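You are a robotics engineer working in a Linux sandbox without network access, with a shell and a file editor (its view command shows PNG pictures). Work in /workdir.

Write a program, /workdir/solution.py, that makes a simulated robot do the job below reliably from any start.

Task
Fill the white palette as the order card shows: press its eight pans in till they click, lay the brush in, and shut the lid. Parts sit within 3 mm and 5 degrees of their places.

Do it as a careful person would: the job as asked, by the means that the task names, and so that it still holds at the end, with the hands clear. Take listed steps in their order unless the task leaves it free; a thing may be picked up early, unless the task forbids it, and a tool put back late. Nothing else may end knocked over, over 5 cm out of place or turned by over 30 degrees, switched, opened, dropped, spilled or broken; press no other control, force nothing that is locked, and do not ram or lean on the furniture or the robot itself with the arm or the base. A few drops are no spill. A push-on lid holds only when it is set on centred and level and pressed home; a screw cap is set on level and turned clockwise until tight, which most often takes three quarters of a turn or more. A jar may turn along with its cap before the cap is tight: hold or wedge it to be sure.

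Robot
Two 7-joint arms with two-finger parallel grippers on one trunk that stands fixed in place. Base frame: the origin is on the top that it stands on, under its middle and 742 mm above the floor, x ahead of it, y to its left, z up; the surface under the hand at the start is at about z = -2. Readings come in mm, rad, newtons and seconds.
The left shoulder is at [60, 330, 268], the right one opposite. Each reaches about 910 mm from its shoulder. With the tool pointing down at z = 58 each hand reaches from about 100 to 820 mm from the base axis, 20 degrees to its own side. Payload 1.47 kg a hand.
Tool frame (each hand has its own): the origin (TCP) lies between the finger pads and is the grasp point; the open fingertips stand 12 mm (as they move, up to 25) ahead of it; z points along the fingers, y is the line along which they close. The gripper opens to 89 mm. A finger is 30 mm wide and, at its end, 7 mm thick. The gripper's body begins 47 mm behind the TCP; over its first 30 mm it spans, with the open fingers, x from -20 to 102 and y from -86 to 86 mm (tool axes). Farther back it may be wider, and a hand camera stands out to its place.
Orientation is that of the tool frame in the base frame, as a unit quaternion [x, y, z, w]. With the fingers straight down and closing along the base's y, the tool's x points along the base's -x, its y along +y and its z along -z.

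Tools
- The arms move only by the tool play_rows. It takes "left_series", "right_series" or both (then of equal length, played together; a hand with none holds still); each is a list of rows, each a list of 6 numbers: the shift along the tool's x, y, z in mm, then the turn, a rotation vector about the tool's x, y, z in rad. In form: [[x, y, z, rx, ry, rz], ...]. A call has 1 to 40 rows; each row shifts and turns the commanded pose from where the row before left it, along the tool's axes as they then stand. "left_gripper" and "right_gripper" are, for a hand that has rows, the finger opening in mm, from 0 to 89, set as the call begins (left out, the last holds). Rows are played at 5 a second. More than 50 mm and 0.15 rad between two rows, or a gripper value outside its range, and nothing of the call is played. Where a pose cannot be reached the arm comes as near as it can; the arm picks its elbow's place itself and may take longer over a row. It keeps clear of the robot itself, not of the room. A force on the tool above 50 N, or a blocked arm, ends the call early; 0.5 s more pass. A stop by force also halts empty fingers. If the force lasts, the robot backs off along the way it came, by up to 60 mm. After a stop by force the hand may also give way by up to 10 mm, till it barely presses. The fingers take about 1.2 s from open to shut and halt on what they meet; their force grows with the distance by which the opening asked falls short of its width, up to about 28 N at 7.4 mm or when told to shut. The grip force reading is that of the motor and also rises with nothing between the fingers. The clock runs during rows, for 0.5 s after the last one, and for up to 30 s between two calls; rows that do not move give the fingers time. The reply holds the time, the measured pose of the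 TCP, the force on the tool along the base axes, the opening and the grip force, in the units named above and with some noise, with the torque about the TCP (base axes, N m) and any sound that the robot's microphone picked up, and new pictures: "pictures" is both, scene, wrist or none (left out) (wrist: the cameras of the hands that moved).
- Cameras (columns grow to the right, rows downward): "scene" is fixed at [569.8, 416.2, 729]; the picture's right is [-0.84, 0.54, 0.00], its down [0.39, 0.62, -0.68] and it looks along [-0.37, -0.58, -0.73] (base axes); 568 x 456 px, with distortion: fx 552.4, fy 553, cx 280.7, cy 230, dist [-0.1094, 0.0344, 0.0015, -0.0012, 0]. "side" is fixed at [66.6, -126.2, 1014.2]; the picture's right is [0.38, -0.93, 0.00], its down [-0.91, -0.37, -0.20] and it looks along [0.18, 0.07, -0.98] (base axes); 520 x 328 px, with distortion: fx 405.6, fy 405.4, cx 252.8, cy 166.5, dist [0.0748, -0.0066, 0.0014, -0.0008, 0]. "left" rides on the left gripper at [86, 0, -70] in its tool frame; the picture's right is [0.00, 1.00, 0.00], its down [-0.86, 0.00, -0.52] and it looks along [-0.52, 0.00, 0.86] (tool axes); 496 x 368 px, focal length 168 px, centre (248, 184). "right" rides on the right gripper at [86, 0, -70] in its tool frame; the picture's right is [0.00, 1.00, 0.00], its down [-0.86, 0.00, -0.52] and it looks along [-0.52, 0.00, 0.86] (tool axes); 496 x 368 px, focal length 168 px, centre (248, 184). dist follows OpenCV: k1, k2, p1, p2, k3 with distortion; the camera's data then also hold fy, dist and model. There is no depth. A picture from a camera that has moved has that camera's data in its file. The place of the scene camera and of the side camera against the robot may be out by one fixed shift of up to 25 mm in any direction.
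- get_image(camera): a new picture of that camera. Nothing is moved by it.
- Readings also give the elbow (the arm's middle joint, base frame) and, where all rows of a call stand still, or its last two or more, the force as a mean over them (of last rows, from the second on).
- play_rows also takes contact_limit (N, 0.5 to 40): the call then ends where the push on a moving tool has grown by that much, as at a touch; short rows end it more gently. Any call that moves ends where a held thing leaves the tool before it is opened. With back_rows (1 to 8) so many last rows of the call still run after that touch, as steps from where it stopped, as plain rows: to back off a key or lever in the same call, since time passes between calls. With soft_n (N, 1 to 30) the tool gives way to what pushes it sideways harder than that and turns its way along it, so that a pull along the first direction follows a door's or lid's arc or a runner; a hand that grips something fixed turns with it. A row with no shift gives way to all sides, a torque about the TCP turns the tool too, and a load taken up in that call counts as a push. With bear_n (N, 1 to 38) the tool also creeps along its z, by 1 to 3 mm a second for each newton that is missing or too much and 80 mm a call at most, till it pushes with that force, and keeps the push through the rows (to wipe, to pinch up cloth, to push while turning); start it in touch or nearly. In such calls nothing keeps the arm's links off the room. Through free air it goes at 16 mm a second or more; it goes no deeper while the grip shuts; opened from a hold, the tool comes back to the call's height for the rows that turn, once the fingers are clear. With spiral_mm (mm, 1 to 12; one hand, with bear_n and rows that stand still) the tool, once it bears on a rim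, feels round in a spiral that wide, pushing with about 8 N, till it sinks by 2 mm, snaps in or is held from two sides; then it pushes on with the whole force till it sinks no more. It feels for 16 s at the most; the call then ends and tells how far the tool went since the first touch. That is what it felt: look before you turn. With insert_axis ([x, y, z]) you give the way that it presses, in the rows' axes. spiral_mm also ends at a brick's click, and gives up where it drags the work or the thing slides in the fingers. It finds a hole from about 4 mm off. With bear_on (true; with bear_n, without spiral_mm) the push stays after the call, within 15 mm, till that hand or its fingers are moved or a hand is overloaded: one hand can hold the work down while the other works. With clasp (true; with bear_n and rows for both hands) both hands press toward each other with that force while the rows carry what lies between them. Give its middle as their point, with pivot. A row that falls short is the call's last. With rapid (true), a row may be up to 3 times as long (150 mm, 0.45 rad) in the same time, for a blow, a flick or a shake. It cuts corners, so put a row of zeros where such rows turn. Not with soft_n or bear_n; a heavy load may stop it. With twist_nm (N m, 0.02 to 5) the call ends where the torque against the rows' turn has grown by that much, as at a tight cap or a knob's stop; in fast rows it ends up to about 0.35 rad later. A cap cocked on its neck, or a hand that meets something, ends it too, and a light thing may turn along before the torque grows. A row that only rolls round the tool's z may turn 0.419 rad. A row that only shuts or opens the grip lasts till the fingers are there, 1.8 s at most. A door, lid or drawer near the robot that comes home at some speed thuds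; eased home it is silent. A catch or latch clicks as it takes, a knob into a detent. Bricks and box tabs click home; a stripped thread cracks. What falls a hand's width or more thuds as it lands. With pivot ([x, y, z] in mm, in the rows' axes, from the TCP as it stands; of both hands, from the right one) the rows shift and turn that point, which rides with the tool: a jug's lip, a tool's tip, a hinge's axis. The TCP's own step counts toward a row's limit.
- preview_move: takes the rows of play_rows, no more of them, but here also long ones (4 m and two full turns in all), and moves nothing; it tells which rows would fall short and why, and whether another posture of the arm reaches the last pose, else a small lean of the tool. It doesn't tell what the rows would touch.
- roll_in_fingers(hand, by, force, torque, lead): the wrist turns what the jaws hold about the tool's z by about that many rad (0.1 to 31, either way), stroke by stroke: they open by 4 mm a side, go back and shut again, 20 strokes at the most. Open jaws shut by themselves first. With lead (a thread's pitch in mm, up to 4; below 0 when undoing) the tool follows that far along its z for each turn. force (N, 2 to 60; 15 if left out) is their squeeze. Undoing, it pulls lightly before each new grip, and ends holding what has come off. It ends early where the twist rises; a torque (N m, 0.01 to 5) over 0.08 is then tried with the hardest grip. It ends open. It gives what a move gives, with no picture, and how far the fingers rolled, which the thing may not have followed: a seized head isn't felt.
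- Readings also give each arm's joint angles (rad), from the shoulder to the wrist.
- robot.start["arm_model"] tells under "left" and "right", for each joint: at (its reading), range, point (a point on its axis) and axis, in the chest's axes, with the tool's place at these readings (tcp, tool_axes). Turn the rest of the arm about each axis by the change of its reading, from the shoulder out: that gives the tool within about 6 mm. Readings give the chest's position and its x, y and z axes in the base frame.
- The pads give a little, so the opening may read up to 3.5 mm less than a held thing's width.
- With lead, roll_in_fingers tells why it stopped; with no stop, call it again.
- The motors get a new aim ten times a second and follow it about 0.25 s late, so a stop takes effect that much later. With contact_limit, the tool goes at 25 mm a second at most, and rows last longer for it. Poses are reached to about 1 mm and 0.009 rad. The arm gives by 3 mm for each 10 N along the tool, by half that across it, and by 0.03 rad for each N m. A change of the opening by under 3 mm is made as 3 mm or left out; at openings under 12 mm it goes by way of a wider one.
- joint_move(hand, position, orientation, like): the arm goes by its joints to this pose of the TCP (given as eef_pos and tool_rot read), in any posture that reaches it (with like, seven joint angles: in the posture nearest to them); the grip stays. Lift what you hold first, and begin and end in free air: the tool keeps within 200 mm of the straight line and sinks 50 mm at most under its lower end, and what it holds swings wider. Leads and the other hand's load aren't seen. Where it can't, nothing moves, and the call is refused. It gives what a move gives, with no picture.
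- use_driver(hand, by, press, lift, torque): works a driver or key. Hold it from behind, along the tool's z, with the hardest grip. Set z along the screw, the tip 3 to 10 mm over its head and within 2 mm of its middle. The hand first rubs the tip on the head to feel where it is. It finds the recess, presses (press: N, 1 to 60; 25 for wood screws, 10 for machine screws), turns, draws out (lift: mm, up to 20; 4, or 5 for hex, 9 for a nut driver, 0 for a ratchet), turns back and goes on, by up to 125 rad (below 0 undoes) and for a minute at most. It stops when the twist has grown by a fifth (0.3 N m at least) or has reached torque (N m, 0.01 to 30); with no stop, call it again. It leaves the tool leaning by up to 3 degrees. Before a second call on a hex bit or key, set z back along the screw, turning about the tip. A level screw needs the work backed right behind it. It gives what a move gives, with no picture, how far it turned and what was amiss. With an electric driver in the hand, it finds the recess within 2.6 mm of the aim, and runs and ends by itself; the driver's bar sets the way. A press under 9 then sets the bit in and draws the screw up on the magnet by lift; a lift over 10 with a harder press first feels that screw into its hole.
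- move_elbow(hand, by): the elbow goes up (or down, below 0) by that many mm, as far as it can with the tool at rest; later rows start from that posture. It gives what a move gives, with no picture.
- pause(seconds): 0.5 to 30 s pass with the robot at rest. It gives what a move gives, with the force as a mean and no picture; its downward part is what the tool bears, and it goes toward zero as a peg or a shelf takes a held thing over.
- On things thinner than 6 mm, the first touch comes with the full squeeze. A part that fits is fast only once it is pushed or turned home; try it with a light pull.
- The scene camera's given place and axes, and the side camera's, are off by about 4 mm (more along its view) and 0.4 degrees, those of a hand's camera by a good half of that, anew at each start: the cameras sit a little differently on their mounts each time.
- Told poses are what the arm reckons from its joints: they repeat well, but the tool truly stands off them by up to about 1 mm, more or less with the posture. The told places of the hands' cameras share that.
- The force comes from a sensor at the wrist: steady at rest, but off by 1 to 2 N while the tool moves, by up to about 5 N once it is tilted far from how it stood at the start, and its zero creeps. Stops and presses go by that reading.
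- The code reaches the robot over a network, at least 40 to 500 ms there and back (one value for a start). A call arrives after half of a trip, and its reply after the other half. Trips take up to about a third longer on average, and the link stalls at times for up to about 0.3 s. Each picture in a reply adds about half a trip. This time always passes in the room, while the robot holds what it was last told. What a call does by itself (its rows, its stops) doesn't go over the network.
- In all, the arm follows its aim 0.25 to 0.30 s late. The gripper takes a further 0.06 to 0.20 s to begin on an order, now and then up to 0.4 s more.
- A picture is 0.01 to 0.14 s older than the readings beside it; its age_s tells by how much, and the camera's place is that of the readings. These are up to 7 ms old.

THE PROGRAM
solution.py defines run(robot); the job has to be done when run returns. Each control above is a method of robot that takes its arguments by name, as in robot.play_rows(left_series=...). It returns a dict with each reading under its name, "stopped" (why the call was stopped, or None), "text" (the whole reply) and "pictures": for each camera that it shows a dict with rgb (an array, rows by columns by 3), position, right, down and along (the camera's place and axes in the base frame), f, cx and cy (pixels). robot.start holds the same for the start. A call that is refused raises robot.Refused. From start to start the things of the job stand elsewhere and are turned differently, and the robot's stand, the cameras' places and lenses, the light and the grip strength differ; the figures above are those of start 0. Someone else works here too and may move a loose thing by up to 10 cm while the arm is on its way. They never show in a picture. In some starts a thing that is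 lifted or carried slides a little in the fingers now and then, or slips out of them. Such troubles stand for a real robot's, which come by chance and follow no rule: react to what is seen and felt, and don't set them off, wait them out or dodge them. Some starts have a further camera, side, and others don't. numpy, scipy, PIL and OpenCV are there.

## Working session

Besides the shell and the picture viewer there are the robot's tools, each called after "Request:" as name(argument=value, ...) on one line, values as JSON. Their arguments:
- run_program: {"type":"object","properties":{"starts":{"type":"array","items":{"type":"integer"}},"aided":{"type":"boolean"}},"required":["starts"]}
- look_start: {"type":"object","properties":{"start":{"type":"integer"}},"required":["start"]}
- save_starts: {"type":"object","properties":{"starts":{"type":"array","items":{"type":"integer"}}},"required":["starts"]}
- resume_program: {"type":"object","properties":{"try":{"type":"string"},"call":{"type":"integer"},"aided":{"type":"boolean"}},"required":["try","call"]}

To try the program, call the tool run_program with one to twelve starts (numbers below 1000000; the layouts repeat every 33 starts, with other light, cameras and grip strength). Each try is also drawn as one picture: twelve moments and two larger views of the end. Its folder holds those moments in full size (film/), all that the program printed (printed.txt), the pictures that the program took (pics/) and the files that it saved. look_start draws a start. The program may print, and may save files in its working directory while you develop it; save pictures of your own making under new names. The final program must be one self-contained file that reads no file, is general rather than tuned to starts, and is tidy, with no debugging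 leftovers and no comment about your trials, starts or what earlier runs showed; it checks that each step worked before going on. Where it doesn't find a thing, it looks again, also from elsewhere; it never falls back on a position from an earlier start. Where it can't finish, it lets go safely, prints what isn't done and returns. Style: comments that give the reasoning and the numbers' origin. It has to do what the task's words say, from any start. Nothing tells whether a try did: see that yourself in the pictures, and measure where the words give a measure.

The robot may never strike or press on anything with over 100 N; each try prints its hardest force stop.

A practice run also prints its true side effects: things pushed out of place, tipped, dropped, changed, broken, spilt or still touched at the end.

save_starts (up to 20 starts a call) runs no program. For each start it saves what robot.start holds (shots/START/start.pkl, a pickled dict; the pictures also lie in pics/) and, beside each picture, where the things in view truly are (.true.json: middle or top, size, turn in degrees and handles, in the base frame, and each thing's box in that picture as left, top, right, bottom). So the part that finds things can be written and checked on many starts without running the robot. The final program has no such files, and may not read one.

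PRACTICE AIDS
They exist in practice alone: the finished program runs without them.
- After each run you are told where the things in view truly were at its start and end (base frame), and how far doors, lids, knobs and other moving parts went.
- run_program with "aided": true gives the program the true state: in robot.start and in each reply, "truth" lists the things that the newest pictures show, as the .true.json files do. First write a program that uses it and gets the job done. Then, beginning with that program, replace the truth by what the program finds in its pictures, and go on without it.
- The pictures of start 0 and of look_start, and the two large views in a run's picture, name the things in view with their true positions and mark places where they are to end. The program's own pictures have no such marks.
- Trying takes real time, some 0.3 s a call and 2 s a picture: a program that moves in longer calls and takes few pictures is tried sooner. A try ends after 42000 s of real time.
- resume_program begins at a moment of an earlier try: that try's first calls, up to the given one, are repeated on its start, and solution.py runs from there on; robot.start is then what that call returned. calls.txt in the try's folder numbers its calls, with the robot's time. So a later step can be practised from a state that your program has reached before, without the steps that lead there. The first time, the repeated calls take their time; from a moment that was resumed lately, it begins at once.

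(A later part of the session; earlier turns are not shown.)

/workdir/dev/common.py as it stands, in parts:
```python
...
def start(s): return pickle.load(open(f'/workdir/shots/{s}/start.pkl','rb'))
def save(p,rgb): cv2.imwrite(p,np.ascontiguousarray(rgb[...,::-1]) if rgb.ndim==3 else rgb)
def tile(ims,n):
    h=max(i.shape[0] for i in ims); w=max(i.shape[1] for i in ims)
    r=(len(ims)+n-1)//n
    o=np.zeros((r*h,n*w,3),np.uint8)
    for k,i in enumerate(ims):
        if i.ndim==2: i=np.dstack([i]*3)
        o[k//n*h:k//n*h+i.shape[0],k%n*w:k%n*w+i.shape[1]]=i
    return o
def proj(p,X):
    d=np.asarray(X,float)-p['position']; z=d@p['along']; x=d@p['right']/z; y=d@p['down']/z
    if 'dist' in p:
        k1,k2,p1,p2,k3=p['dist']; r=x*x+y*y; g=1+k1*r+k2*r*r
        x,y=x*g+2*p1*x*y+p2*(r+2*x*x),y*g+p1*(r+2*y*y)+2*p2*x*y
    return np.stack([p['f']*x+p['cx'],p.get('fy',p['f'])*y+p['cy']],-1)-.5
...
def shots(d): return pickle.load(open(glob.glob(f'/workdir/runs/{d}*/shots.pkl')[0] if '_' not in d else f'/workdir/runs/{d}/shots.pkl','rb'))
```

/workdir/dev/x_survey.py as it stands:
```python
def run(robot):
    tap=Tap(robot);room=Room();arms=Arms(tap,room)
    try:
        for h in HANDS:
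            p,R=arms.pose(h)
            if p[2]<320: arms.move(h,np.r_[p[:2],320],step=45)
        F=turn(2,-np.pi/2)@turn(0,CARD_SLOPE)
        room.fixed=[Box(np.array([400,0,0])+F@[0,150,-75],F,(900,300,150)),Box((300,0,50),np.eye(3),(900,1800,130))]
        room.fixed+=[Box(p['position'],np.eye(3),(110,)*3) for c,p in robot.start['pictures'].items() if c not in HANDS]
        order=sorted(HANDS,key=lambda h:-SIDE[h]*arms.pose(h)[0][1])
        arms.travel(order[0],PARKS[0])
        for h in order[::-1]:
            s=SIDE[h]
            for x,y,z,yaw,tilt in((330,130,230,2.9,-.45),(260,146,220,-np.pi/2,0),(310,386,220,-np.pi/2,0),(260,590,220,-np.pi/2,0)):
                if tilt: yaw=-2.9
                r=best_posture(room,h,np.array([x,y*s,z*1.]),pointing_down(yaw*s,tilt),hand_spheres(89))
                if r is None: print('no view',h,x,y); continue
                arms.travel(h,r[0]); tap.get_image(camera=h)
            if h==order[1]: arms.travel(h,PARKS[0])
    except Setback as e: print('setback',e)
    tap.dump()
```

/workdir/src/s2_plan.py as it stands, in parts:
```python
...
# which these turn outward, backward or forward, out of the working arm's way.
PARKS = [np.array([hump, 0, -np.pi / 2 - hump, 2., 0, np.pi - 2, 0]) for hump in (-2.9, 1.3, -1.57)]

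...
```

View /workdir/tmp/a.png

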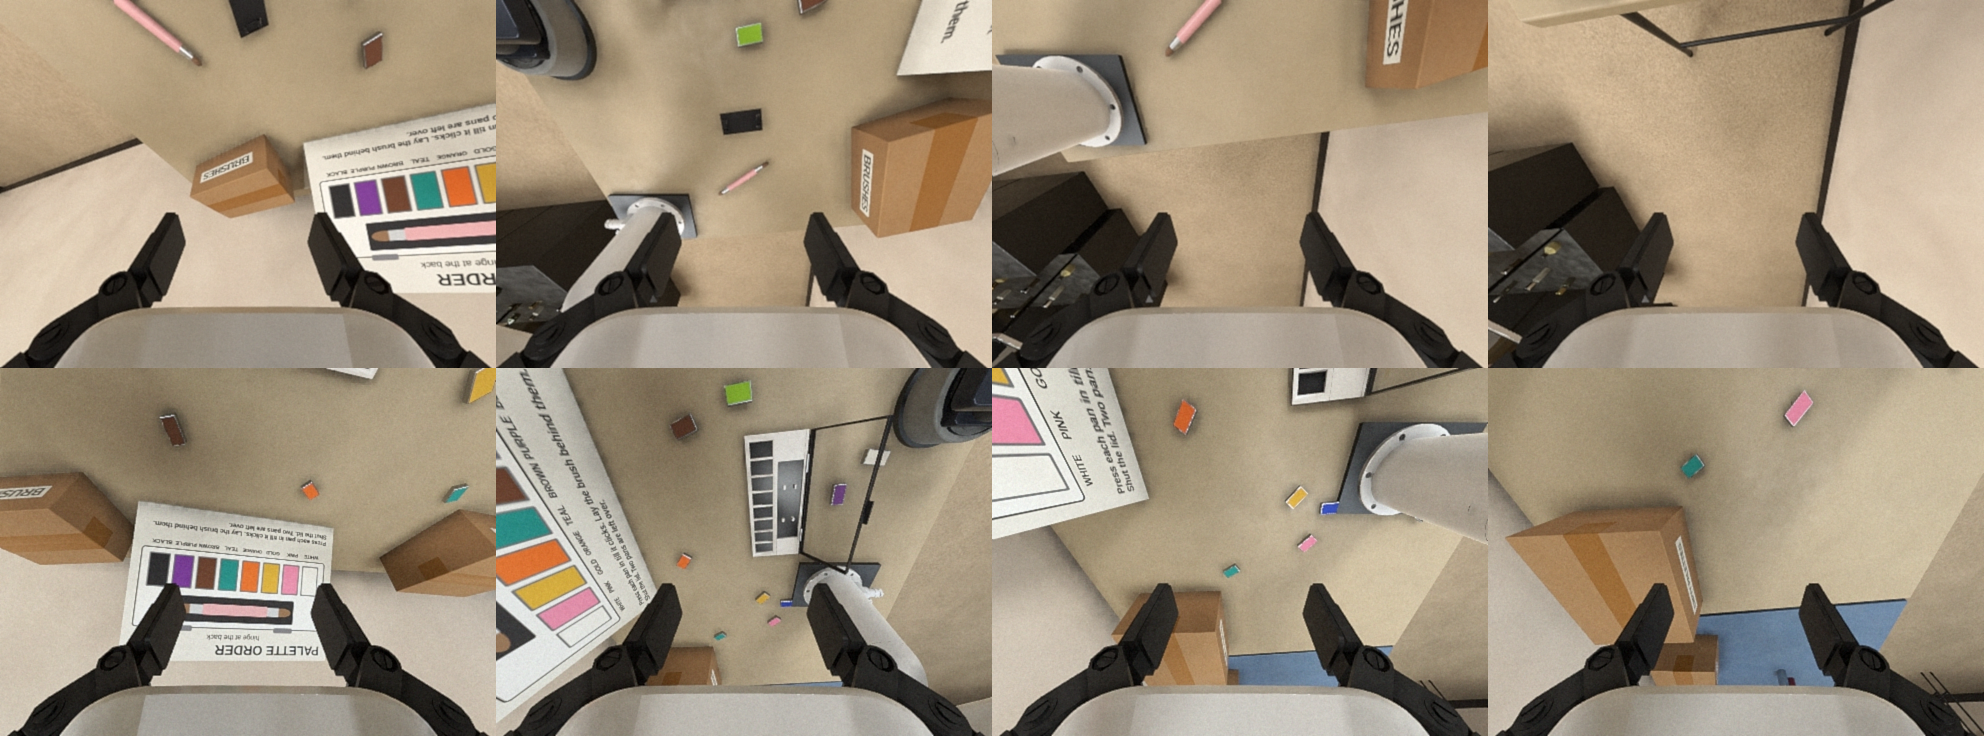

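```bash
cd /workdir/dev && python3 - <<'E'
s=open('../src/s2_plan.py').read()
s=s.replace("PARKS = [np.array([hump, 0, -np.pi / 2 - hump, 2., 0, np.pi - 2, 0]) for hump in (-2.9, 1.3, -1.57)]","PARKS = [np.array([q1, q2, -np.pi / 2 - q1, 2. - lean, 0, np.pi - 2, 0])\n         for q1, q2, lean in ((-2.9, .25, .06), (1.3, -.25, .25), (-1.57, .25, .25))]")
open('../src/s2_plan.py','w').write(s)
s=open('x_survey.py').read()
a=s.index("            for x,y,z,yaw,tilt");b=s.index("                r=best_posture")
s=s[:a]+"            for x,y,z,yaw,tilt in((330,110,230,-2.95,-.7),(250,120,250,-np.pi/2,0),(310,340,250,-np.pi/2,0),(200,520,250,np.pi/2,0),(0,540,190,1.9,-.25)):\n"+s[b:]
open('x_survey.py','w').write(s)
E
cat ../src/s[0-3]*.py tap.py x_survey.py > ../solution.py
```

```text
(no output)
```

Request:
run_program(starts=[101,104,108,110,115,152,127,131], aided=true)

```text
start 101: the program ran to its end; ended at 43 s after 25 calls; force stops 0; side effects: none; picture: runs/010_start101/film.png
truly, at the start (base frame, mm): refill palette middle [307.0, -30.0, 0.0], turned 85.0 degrees; double brush middle [117.0, -213.0, 0.0], turned -34.0 degrees; white eyeshadow pan middle [89.0, 14.0, -1.0], turned -123.0 degrees; pink eyeshadow pan middle [162.0, 57.0, -1.0], turned -22.0 degrees; gold eyeshadow pan middle [309.0, 231.0, -1.0], turned 86.0 degrees; orange eyeshadow pan middle [201.0, -316.0, -1.0], turned 35.0 degrees; teal eyeshadow pan middle [357.0, 177.0, -1.0], turned 150.0 degrees; brown eyeshadow pan middle [272.0, -224.0, -1.0], turned 61.0 degrees; purple eyeshadow pan middle [213.0, -139.0, -1.0], turned 40.0 degrees; black eyeshadow pan middle [182.0, -86.0, -1.0], turned 44.0 degrees; carton of empty palettes middle [458.0,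 452.0, 49.0], turned -85.0 degrees; refill palette lid middle [227.0, -23.0, 36.0], turned to 125.8 degrees (shut 0.0, open 135.0); order card middle [603.0, -16.0, 126.0], turned -79.0 degrees; green eyeshadow pan middle [190.0, -197.0, -1.0], turned -84.0 degrees; blue eyeshadow pan middle [174.0, 112.0, -1.0], turned -82.0 degrees; brush stand middle [299.0, -384.0, 1.0], turned 9.0 degrees
truly, at the end (base frame, mm): refill palette middle [307.0, -30.0, 0.0], turned 85.0 degrees; double brush middle [117.0, -213.0, 0.0], turned -34.0 degrees; white eyeshadow pan middle [89.0, 14.0, -1.0], turned -123.0 degrees; pink eyeshadow pan middle [162.0, 57.0, -1.0], turned -22.0 degrees; gold eyeshadow pan middle [309.0, 231.0, -1.0], turned 86.0 degrees; orange eyeshadow pan middle [201.0, -316.0, -1.0], turned 35.0 degrees; teal eyeshadow pan middle [357.0, 177.0, -1.0], turned 150.0 degrees; brown eyeshadow pan middle [272.0, -224.0, -1.0], turned 61.0 degrees; purple eyeshadow pan middle [213.0, -139.0, -1.0], turned 40.0 degrees; black eyeshadow pan middle [182.0, -86.0, -1.0], turned 44.0 degrees; blotter cup middle [83.0, 918.0, 39.0], turned -61.0 degrees
truly, parts that move: refill palette lid turns from 0 (shut) to 135 (open) degrees: 125.8 at the start, 125.8 to 125.8 on the way, 125.8 at the end

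start 104: the program ran to its end; ended at 11 s after 7 calls; force stops 0; side effects: none; picture: runs/010_start104/film.png
truly, at the start (base frame, mm): refill palette middle [196.0, -192.0, -2.0], turned 0.0 degrees; double brush middle [173.0, -385.0, -2.0], turned -172.0 degrees; white eyeshadow pan middle [295.0, -453.0, -3.0], turned 80.0 degrees; pink eyeshadow pan middle [228.0, 16.0, -3.0], turned 162.0 degrees; gold eyeshadow pan middle [31.0, -127.0, -3.0], turned 146.0 degrees; orange eyeshadow pan middle [133.0, -74.0, -3.0], turned -42.0 degrees; teal eyeshadow pan middle [304.0, -3.0, -3.0], turned -124.0 degrees; brown eyeshadow pan middle [361.0, -212.0, -3.0], turned 149.0 degrees; purple eyeshadow pan middle [240.0, -474.0, -3.0], turned -122.0 degrees; black eyeshadow pan middle [93.0, 22.0, -3.0], turned -114.0 degrees; order card middle [548.0, -143.0, 124.0], turned -78.0 degrees; refill palette lid middle [196.0, -111.0, 35.0], turned to 125.8 degrees (shut 0.0, open 135.0); blue eyeshadow pan middle [193.0, -40.0, -3.0], turned -79.0 degrees; brush stand middle [344.0, -530.0, -1.0], turned 12.0 degrees
truly, at the end (base frame, mm): refill palette middle [196.0, -192.0, -2.0], turned 0.0 degrees; double brush middle [173.0, -385.0, -2.0], turned -172.0 degrees; white eyeshadow pan middle [295.0, -453.0, -3.0], turned 80.0 degrees; pink eyeshadow pan middle [228.0, 16.0, -3.0], turned 162.0 degrees; gold eyeshadow pan middle [31.0, -127.0, -3.0], turned 146.0 degrees; orange eyeshadow pan middle [133.0, -74.0, -3.0], turned -42.0 degrees; teal eyeshadow pan middle [304.0, -3.0, -3.0], turned -124.0 degrees; brown eyeshadow pan middle [361.0, -212.0, -3.0], turned 149.0 degrees; purple eyeshadow pan middle [240.0, -474.0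, -3.0], turned -122.0 degrees; black eyeshadow pan middle [93.0, 22.0, -3.0], turned -114.0 degrees; blue eyeshadow pan middle [193.0, -40.0, -3.0], turned -79.0 degrees; refill palette lid middle [196.0, -111.0, 35.0], turned to 125.8 degrees (shut 0.0, open 135.0); carton of empty palettes middle [459.0, 314.0, 47.0], turned -82.0 degrees; order card middle [548.0, -143.0, 124.0], turned -78.0 degrees
truly, parts that move: refill palette lid turns from 0 (shut) to 135 (open) degrees: 125.8 at the start, 125.8 to 125.8 on the way, 125.8 at the end
no view left 310 340
setback the left arm finds no free way

start 108: the program ran to its end; ended at 39 s after 25 calls; force stops 0; side effects: none; picture: runs/010_start108/film.png
truly, at the start (base frame, mm): refill palette middle [285.0, 184.0, 2.0], turned -72.0 degrees; double brush middle [116.0, -238.0, 2.0], turned -30.0 degrees; white eyeshadow pan middle [194.0, 14.0, 1.0], turned -153.0 degrees; pink eyeshadow pan middle [405.0, 450.0, 1.0], turned -66.0 degrees; gold eyeshadow pan middle [217.0, 478.0, 1.0], turned 27.0 degrees; orange eyeshadow pan middle [146.0, 174.0, 1.0], turned -9.0 degrees; teal eyeshadow pan middle [294.0, 341.0, 1.0], turned 128.0 degrees; brown eyeshadow pan middle [332.0, -64.0, 1.0], turned -30.0 degrees; purple eyeshadow pan middle [340.0, 30.0, 1.0], turned -72.0 degrees; black eyeshadow pan middle [325.0, 555.0, 1.0], turned -92.0 degrees; carton of empty palettes middle [605.0, 609.0, 51.0], turned -102.0 degrees; refill palette lid middle [362.0, 209.0, 38.0], turned to 125.8 degrees (shut 0.0, open 135.0); order card middle [591.0, 238.0, 128.0], turned -104.0 degrees; green eyeshadow pan middle [249.0, -39.0, 1.0], turned -96.0 degrees; blue eyeshadow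 pan middle [234.0, 367.0, 1.0], turned -99.0 degrees; carton of brushes middle [472.0, -291.0, 41.0], turned -87.0 degrees
truly, at the end (base frame, mm): refill palette middle [285.0, 184.0, 2.0], turned -72.0 degrees; double brush middle [116.0, -238.0, 2.0], turned -30.0 degrees; white eyeshadow pan middle [194.0, 14.0, 1.0], turned -153.0 degrees; pink eyeshadow pan middle [405.0, 450.0, 1.0], turned -66.0 degrees; gold eyeshadow pan middle [217.0, 478.0, 1.0], turned 27.0 degrees; orange eyeshadow pan middle [146.0, 174.0, 1.0], turned -9.0 degrees; teal eyeshadow pan middle [294.0, 341.0, 1.0], turned 128.0 degrees; brown eyeshadow pan middle [332.0, -64.0, 1.0], turned -30.0 degrees; purple eyeshadow pan middle [340.0, 30.0, 1.0], turned -72.0 degrees; black eyeshadow pan middle [325.0, 555.0, 1.0], turned -92.0 degrees; blue eyeshadow pan middle [234.0, 367.0, 1.0], turned -99.0 degrees
truly, parts that move: refill palette lid turns from 0 (shut) to 135 (open) degrees: 125.8 at the start, 125.8 to 125.8 on the way, 125.8 at the end

start 110: the program ran to its end; ended at 39 s after 25 calls; force stops 0; side effects: none; picture: runs/010_start110/film.png
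truly, at the start (base frame, mm): refill palette middle [315.0, 198.0, 3.0], turned -171.0 degrees; double brush middle [225.0, -97.0, 13.0], turned 46.0 degrees; white eyeshadow pan middle [341.0, 79.0, 2.0], turned 15.0 degrees; pink eyeshadow pan middle [206.0, 394.0, 2.0], turned -160.0 degrees; gold eyeshadow pan middle [44.0, 175.0, 2.0], turned -1.0 degrees; orange eyeshadow pan middle [368.0, 301.0, 2.0], turned 64.0 degrees; teal eyeshadow pan middle [160.0, 255.0, 2.0], turned -46.0 degrees; brown eyeshadow pan middle [245.0, 16.0, 2.0], turned 104.0 degrees; purple eyeshadow pan middle [315.0, -273.0, 2.0], turned -75.0 degrees; black eyeshadow pan middle [213.0, 456.0, 2.0], turned -151.0 degrees; order card middle [584.0, 100.0, 130.0], turned -90.0 degrees; carton of empty palettes middle [523.0, 593.0, 52.0], turned -95.0 degrees; refill palette lid middle [327.0, 118.0, 40.0], turned to 125.8 degrees (shut 0.0, open 135.0); blue eyeshadow pan middle [182.0, 310.0, 2.0], turned -92.0 degrees; green eyeshadow pan middle [233.0, -92.0, 2.0], turned -80.0 degrees; carton of brushes middle [494.0, -317.0, 42.0], turned -80.0 degrees
truly, at the end (base frame, mm): refill palette middle [315.0, 198.0, 3.0], turned -171.0 degrees; double brush middle [225.0, -97.0, 13.0], turned 46.0 degrees; white eyeshadow pan middle [341.0, 79.0, 2.0], turned 15.0 degrees; pink eyeshadow pan middle [206.0, 394.0, 2.0], turned -160.0 degrees; gold eyeshadow pan middle [44.0, 175.0, 2.0], turned -1.0 degrees; orange eyeshadow pan middle [368.0, 301.0, 2.0], turned 64.0 degrees; teal eyeshadow pan middle [160.0, 255.0, 2.0], turned -46.0 degrees; brown eyeshadow pan middle [245.0, 16.0, 2.0], turned 104.0 degrees; purple eyeshadow pan middle [315.0, -273.0, 2.0], turned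 -75.0 degrees; black eyeshadow pan middle [213.0, 456.0, 2.0], turned -151.0 degrees; blue eyeshadow pan middle [182.0, 310.0, 2.0], turned -92.0 degrees
truly, parts that move: refill palette lid turns from 0 (shut) to 135 (open) degrees: 125.8 at the start, 125.8 to 125.8 on the way, 125.8 at the end

start 115: the program ran to its end; ended at 49 s after 27 calls; force stops 0; side effects: none; picture: runs/010_start115/film.png
truly, at the start (base frame, mm): refill palette middle [425.0, -105.0, 3.0], turned -85.0 degrees; double brush middle [164.0, -215.0, 3.0], turned 167.0 degrees; white eyeshadow pan middle [101.0, 26.0, 2.0], turned -153.0 degrees; pink eyeshadow pan middle [228.0, -16.0, 2.0], turned 57.0 degrees; gold eyeshadow pan middle [201.0, 269.0, 2.0], turned 21.0 degrees; orange eyeshadow pan middle [308.0, -35.0, 2.0], turned 59.0 degrees; teal eyeshadow pan middle [107.0, 182.0, 2.0], turned -81.0 degrees; brown eyeshadow pan middle [331.0, -470.0, 2.0], turned -153.0 degrees; purple eyeshadow pan middle [205.0, -284.0, 2.0], turned 3.0 degrees; black eyeshadow pan middle [260.0, 57.0, 2.0], turned -78.0 degrees; refill palette lid middle [505.0, -99.0, 39.0], turned to 125.8 degrees (shut 0.0, open 135.0); order card middle [594.0, 28.0, 129.0], turned -74.0 degrees; blue eyeshadow pan middle [196.0, 93.0, 2.0], turned -82.0 degrees; green eyeshadow pan middle [329.0, -291.0, 2.0], turned -79.0 degrees; carton of empty palettes middle [480.0, 433.0, 52.0], turned -85.0 degrees; brush stand middle [322.0, -403.0, 4.0], turned 9.0 degrees
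truly, at the end (base frame, mm): refill palette middle [425.0, -105.0, 3.0], turned -85.0 degrees; double brush middle [164.0, -215.0, 3.0], turned 167.0 degrees; white eyeshadow pan middle [101.0, 26.0, 2.0], turned -153.0 degrees; pink eyeshadow pan middle [228.0, -16.0, 2.0], turned 57.0 degrees; gold eyeshadow pan middle [201.0, 269.0, 2.0], turned 21.0 degrees; orange eyeshadow pan middle [308.0, -35.0, 2.0], turned 59.0 degrees; teal eyeshadow pan middle [107.0, 182.0, 2.0], turned -81.0 degrees; brown eyeshadow pan middle [331.0, -470.0, 2.0], turned -153.0 degrees; purple eyeshadow pan middle [205.0, -284.0, 2.0], turned 3.0 degrees; black eyeshadow pan middle [260.0, 57.0, 2.0], turned -78.0 degrees; blotter cup middle [106.0, 899.0, 42.0], turned -61.0 degrees
truly, parts that move: refill palette lid turns from 0 (shut) to 135 (open) degrees: 125.8 at the start, 125.8 to 125.8 on the way, 125.8 at the end

start 152: the program ran to its end; ended at 39 s after 24 calls; force stops 0; side effects: none; picture: runs/010_start152/film.png
truly, at the start (base frame, mm): refill palette middle [205.0, 140.0, -4.0], turned 95.0 degrees; double brush middle [256.0, -227.0, -4.0], turned -143.0 degrees; white eyeshadow pan middle [60.0, 67.0, -5.0], turned -95.0 degrees; pink eyeshadow pan middle [177.0, 455.0, -5.0], turned 140.0 degrees; gold eyeshadow pan middle [214.0, 367.0, -5.0], turned -39.0 degrees; orange eyeshadow pan middle [387.0, 260.0, -5.0], turned 146.0 degrees; teal eyeshadow pan middle [329.0, 525.0, -5.0], turned -55.0 degrees; brown eyeshadow pan middle [346.0, 32.0, -5.0], turned 111.0 degrees; purple eyeshadow pan middle [101.0, 122.0, -5.0], turned -174.0 degrees; black eyeshadow pan middle [-21.0, 391.0, -5.0], turned -27.0 degrees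; order card middle [574.0, 165.0, 123.0], turned -87.0 degrees; green eyeshadow pan middle [268.0, -4.0, -5.0], turned -81.0 degrees; carton of brushes middle [548.0, -192.0, 35.0], turned -72.0 degrees; brush stand middle [257.0, -116.0, -2.0], turned 7.0 degrees; carton of empty palettes middle [449.0, 713.0, 45.0], turned -87.0 degrees; refill palette lid middle [125.0, 132.0, 33.0], turned to 125.8 degrees (shut 0.0, open 135.0)
truly, at the end (base frame, mm): refill palette middle [205.0, 140.0, -4.0], turned 95.0 degrees; double brush middle [256.0, -227.0, -4.0], turned -143.0 degrees; white eyeshadow pan middle [60.0, 67.0, -5.0], turned -95.0 degrees; pink eyeshadow pan middle [177.0, 455.0, -5.0], turned 140.0 degrees; gold eyeshadow pan middle [214.0, 367.0, -5.0], turned -39.0 degrees; orange eyeshadow pan middle [387.0, 260.0, -5.0], turned 146.0 degrees; teal eyeshadow pan middle [329.0, 525.0, -5.0], turned -55.0 degrees; brown eyeshadow pan middle [346.0, 32.0, -5.0], turned 111.0 degrees; purple eyeshadow pan middle [101.0, 122.0, -5.0], turned -174.0 degrees; black eyeshadow pan middle [-21.0, 391.0, -5.0], turned -27.0 degrees; blue eyeshadow pan middle [151.0, 385.0, -5.0], turned -84.0 degrees
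truly, parts that move: refill palette lid turns from 0 (shut) to 135 (open) degrees: 125.8 at the start, 125.8 to 125.8 on the way, 125.8 at the end

start 127: the program ran to its end; ended at 35 s after 26 calls; force stops 0; side effects: none; picture: runs/010_start127/film.png
truly, at the start (base frame, mm): refill palette middle [355.0, 116.0, 4.0], turned 177.0 degrees; double brush middle [226.0, -3.0, 7.0], turned 6.0 degrees; white eyeshadow pan middle [46.0, -171.0, 3.0], turned -116.0 degrees; pink eyeshadow pan middle [175.0, 175.0, 3.0], turned 43.0 degrees; gold eyeshadow pan middle [426.0, 227.0, 3.0], turned -22.0 degrees; orange eyeshadow pan middle [173.0, 58.0, 3.0], turned 79.0 degrees; teal eyeshadow pan middle [326.0, 258.0, 3.0], turned -32.0 degrees; brown eyeshadow pan middle [288.0, -304.0, 3.0], turned 82.0 degrees; purple eyeshadow pan middle [296.0, 6.0, 3.0], turned -146.0 degrees; black eyeshadow pan middle [188.0, 419.0, 3.0], turned -49.0 degrees; order card middle [618.0, 56.0, 131.0], turned -100.0 degrees; refill palette lid middle [351.0, 36.0, 41.0], turned to 125.8 degrees (shut 0.0, open 135.0); carton of empty palettes middle [620.0, 460.0, 53.0], turned -103.0 degrees; green eyeshadow pan middle [252.0, -181.0, 3.0], turned -97.0 degrees; blue eyeshadow pan middle [244.0, 225.0, 3.0], turned -100.0 degrees; brush stand middle [210.0, -286.0, 5.0], turned -9.0 degrees
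truly, at the end (base frame, mm): refill palette middle [355.0, 116.0, 4.0], turned 177.0 degrees; double brush middle [226.0, -3.0, 7.0], turned 6.0 degrees; white eyeshadow pan middle [46.0, -171.0, 3.0], turned -116.0 degrees; pink eyeshadow pan middle [175.0, 175.0, 3.0], turned 43.0 degrees; gold eyeshadow pan middle [426.0, 227.0, 3.0], turned -22.0 degrees; orange eyeshadow pan middle [173.0, 58.0, 3.0], turned 79.0 degrees; teal eyeshadow pan middle [326.0, 258.0, 3.0], turned -32.0 degrees; brown eyeshadow pan middle [288.0, -304.0, 3.0], turned 82.0 degrees; purple eyeshadow pan middle [296.0, 6.0, 3.0], turned -146.0 degrees; black eyeshadow pan middle [188.0, 419.0, 3.0], turned -49.0 degrees; blue eyeshadow pan middle [244.0, 225.0, 3.0], turned -100.0 degrees
truly, parts that move: refill palette lid turns from 0 (shut) to 135 (open) degrees: 125.8 at the start, 125.8 to 125.8 on the way, 125.8 at the end

start 131: the program ran to its end; ended at 35 s after 24 calls; force stops 0; side effects: none; picture: runs/010_start131/film.png
truly, at the start (base frame, mm): refill palette middle [292.0, -114.0, 1.0], turned 153.0 degrees; double brush middle [304.0, -673.0, 1.0], turned -176.0 degrees; white eyeshadow pan middle [65.0, -572.0, 0.0], turned -87.0 degrees; pink eyeshadow pan middle [210.0, 132.0, 0.0], turned -105.0 degrees; gold eyeshadow pan middle [232.0, -342.0, 0.0], turned 171.0 degrees; orange eyeshadow pan middle [59.0, -416.0, 0.0], turned 78.0 degrees; teal eyeshadow pan middle [105.0, -31.0, 0.0], turned 73.0 degrees; brown eyeshadow pan middle [121.0, -444.0, 0.0], turned 152.0 degrees; purple eyeshadow pan middle [318.0, -340.0, 0.0], turned 106.0 degrees; black eyeshadow pan middle [239.0, 66.0, 0.0], turned 160.0 degrees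; order card middle [558.0, -217.0, 128.0], turned -86.0 degrees; refill palette lid middle [255.0, -185.0, 38.0], turned to 125.8 degrees (shut 0.0, open 135.0); carton of empty palettes middle [456.0, 233.0, 50.0], turned -90.0 degrees; brush stand middle [222.0, -585.0, 3.0], turned 4.0 degrees; blue eyeshadow pan middle [142.0, -80.0, 0.0], turned -87.0 degrees; green eyeshadow pan middle [239.0, -474.0, 0.0], turned -84.0 degrees
truly, at the end (base frame, mm): refill palette middle [292.0, -114.0, 1.0], turned 153.0 degrees; double brush middle [304.0, -673.0, 1.0], turned -176.0 degrees; white eyeshadow pan middle [65.0, -572.0, 0.0], turned -87.0 degrees; pink eyeshadow pan middle [210.0, 132.0, 0.0], turned -105.0 degrees; gold eyeshadow pan middle [232.0, -342.0, 0.0], turned 171.0 degrees; orange eyeshadow pan middle [59.0, -416.0, 0.0], turned 78.0 degrees; teal eyeshadow pan middle [105.0, -31.0, 0.0], turned 73.0 degrees; brown eyeshadow pan middle [121.0, -444.0, 0.0], turned 152.0 degrees; purple eyeshadow pan middle [318.0, -340.0, 0.0], turned 106.0 degrees; black eyeshadow pan middle [239.0, 66.0, 0.0], turned 160.0 degrees; blotter cup middle [126.0, 731.0, 40.0], turned -66.0 degrees; brush stand middle [222.0, -585.0, 3.0], turned 4.0 degrees; green eyeshadow pan middle [239.0, -474.0, 0.0], turned -84.0 degrees; tester bottle middle [124.0, 1197.0, 37.0], turned -78.0 degrees
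truly, parts that move: refill palette lid turns from 0 (shut) to 135 (open) degrees: 125.8 at the start, 125.8 to 125.8 on the way, 125.8 at the end
```

```bash
cd /workdir/dev; grep -h -E "REFUSED|short|stopped" ../runs/010*/log.txt | cut -c1-300; python3 - <<'E'
from common import *
ims=[]
S=shots('010_start104');d={p['cam']:p for p in S if p['n']==0};print(d['scene']['position'],d.keys())
for D in [d]+[start(s)['pictures'] for s in range(40)]:
    if 'side' not in D: continue
    p=D['side'];X=D['scene']['position'];px=proj(p,X)
    if (X-p['position'])@p['along']>50 and 0<px[0]<p['rgb'].shape[1] and 0<px[1]<p['rgb'].shape[0]:
        im=p['rgb'].copy();cv2.circle(im,tuple(px.astype(int)),30,(255,0,0));ims.append(cv2.resize(im,(496,int(496*im.shape[0]/im.shape[1]))))
print(len(ims))
S=[p for p in shots('010_start152') if p['n']>0 and p['cam']=='left']+[p for p in shots('010_start131') if p['n']>0 and p['cam']=='right']
save('../tmp/a.png',tile(ims[:2]+[p['rgb'] for p in S],4))
E
```

```text
[248.3 414.1 586.6] dict_keys(['scene', 'right', 'left', 'side'])
3
```

View /workdir/tmp/a.png

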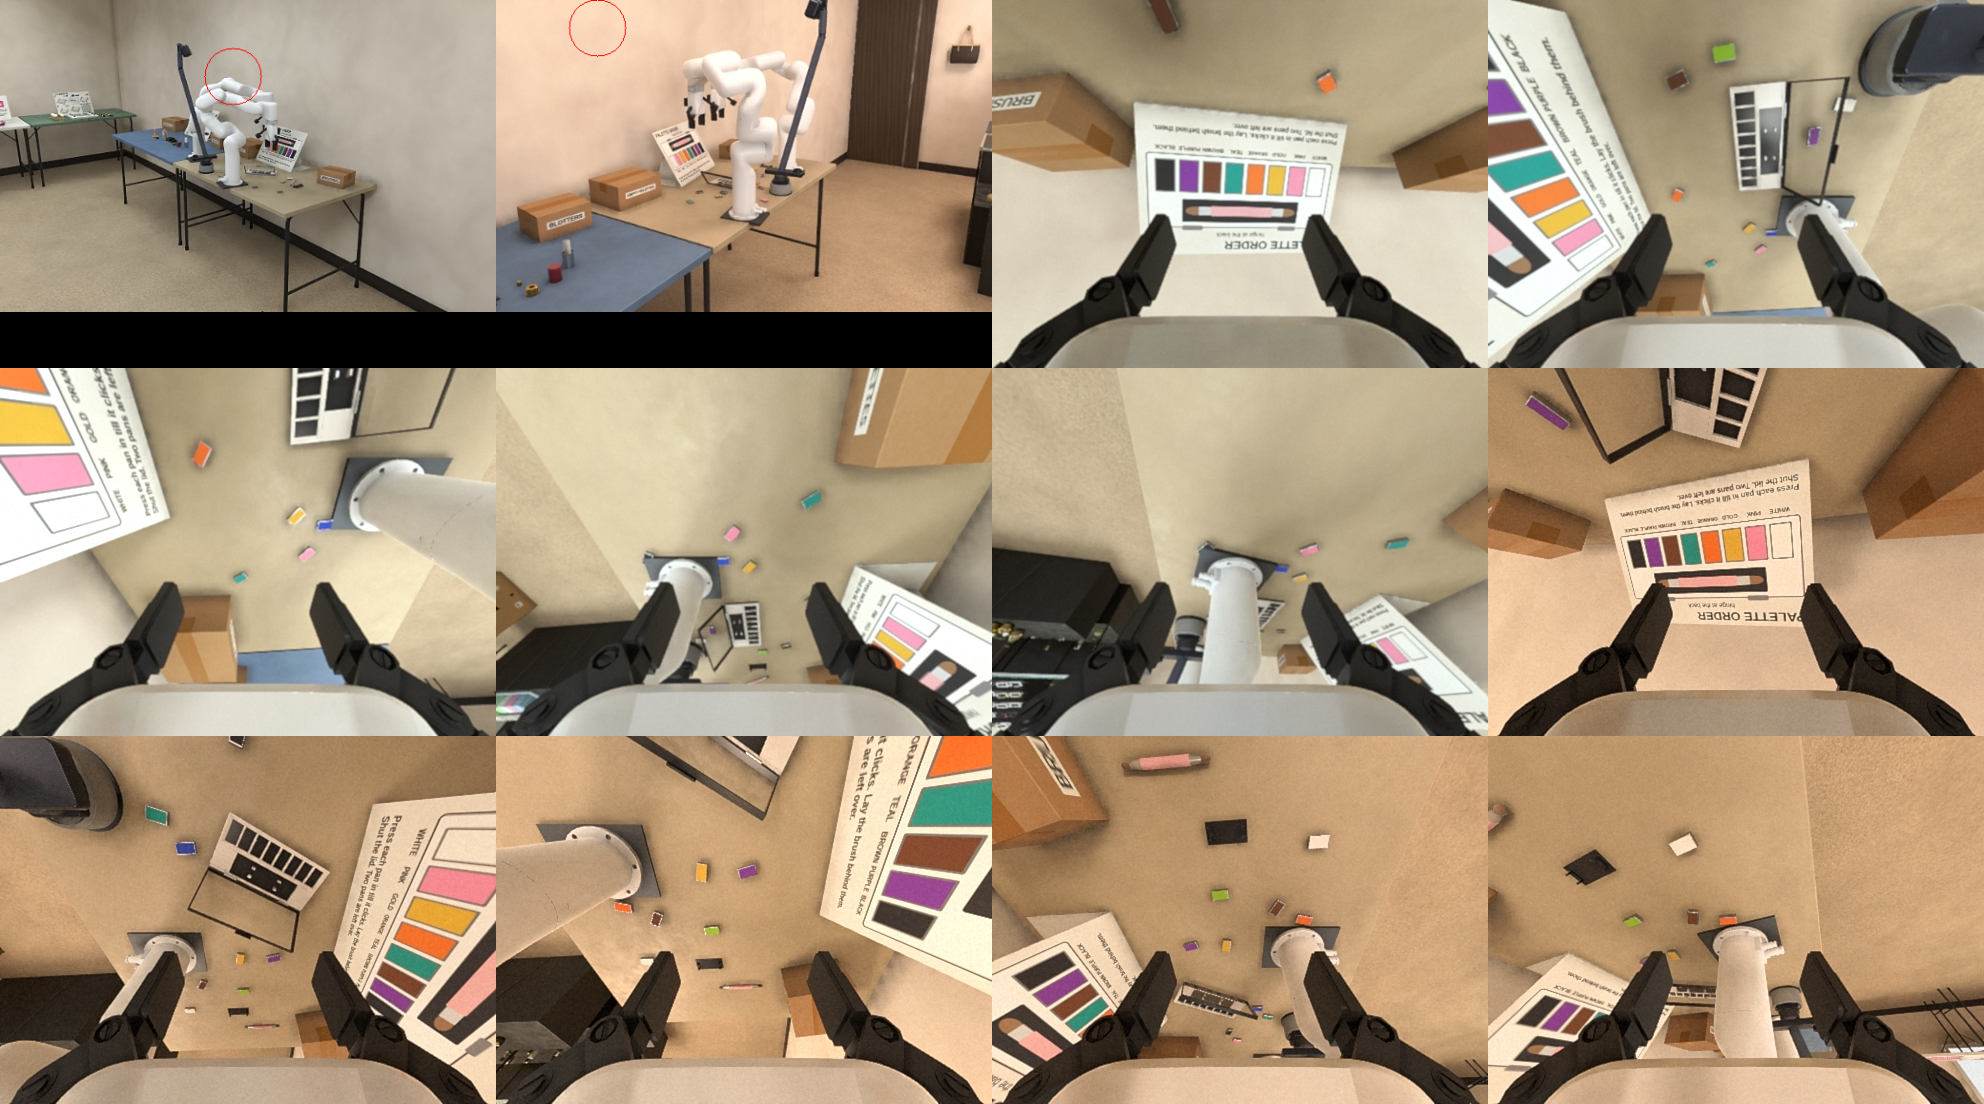

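```bash
cd /workdir/dev; python3 - <<'E'
from common import *
S=shots('005_start0')
for i,p in enumerate(S): print(i,p['state']['right_eef_pos'],p['state']['right_gripper_width'],end=';')
ims=[cv2.resize(S[i]['rgb'][135:260,165:331],None,fx=3,fy=3,interpolation=cv2.INTER_CUBIC) for i in (0,1,2,3,4,6,7,8)]
save('../tmp/a.png',tile(ims+[S[i]['rgb'] for i in(0,3,4,8)],4))
E
```

```text
0 [225.7, -122.8, 52.8] 46.5;1 [226.4, -122.0, 29.1] 46.5;2 [226.4, -121.9, 29.1] 34.1;3 [224.9, -121.6, 127.8] 34.1;4 [371.9, -200.5, 40.7] 34.1;5 [371.9, -200.2, 36.7] 34.1;6 [372.3, -199.9, 36.0] 34.1;7 [371.4, -199.2, 58.7] 41.9;8 [231.2, -19.3, 53.0] 45.9;9 [231.4, -18.7, 28.3] 45.9;10 [231.4, -18.6, 28.5] 34.1;11 [230.9, -19.5, 128.4] 34.1;12 [322.2, -204.0, 40.9] 34.1;13 [322.5, -204.3, 37.3] 34.1;14 [325.8, -202.0, 33.6] 34.1;15 [322.3, -205.1, 56.8] 41.9;
```

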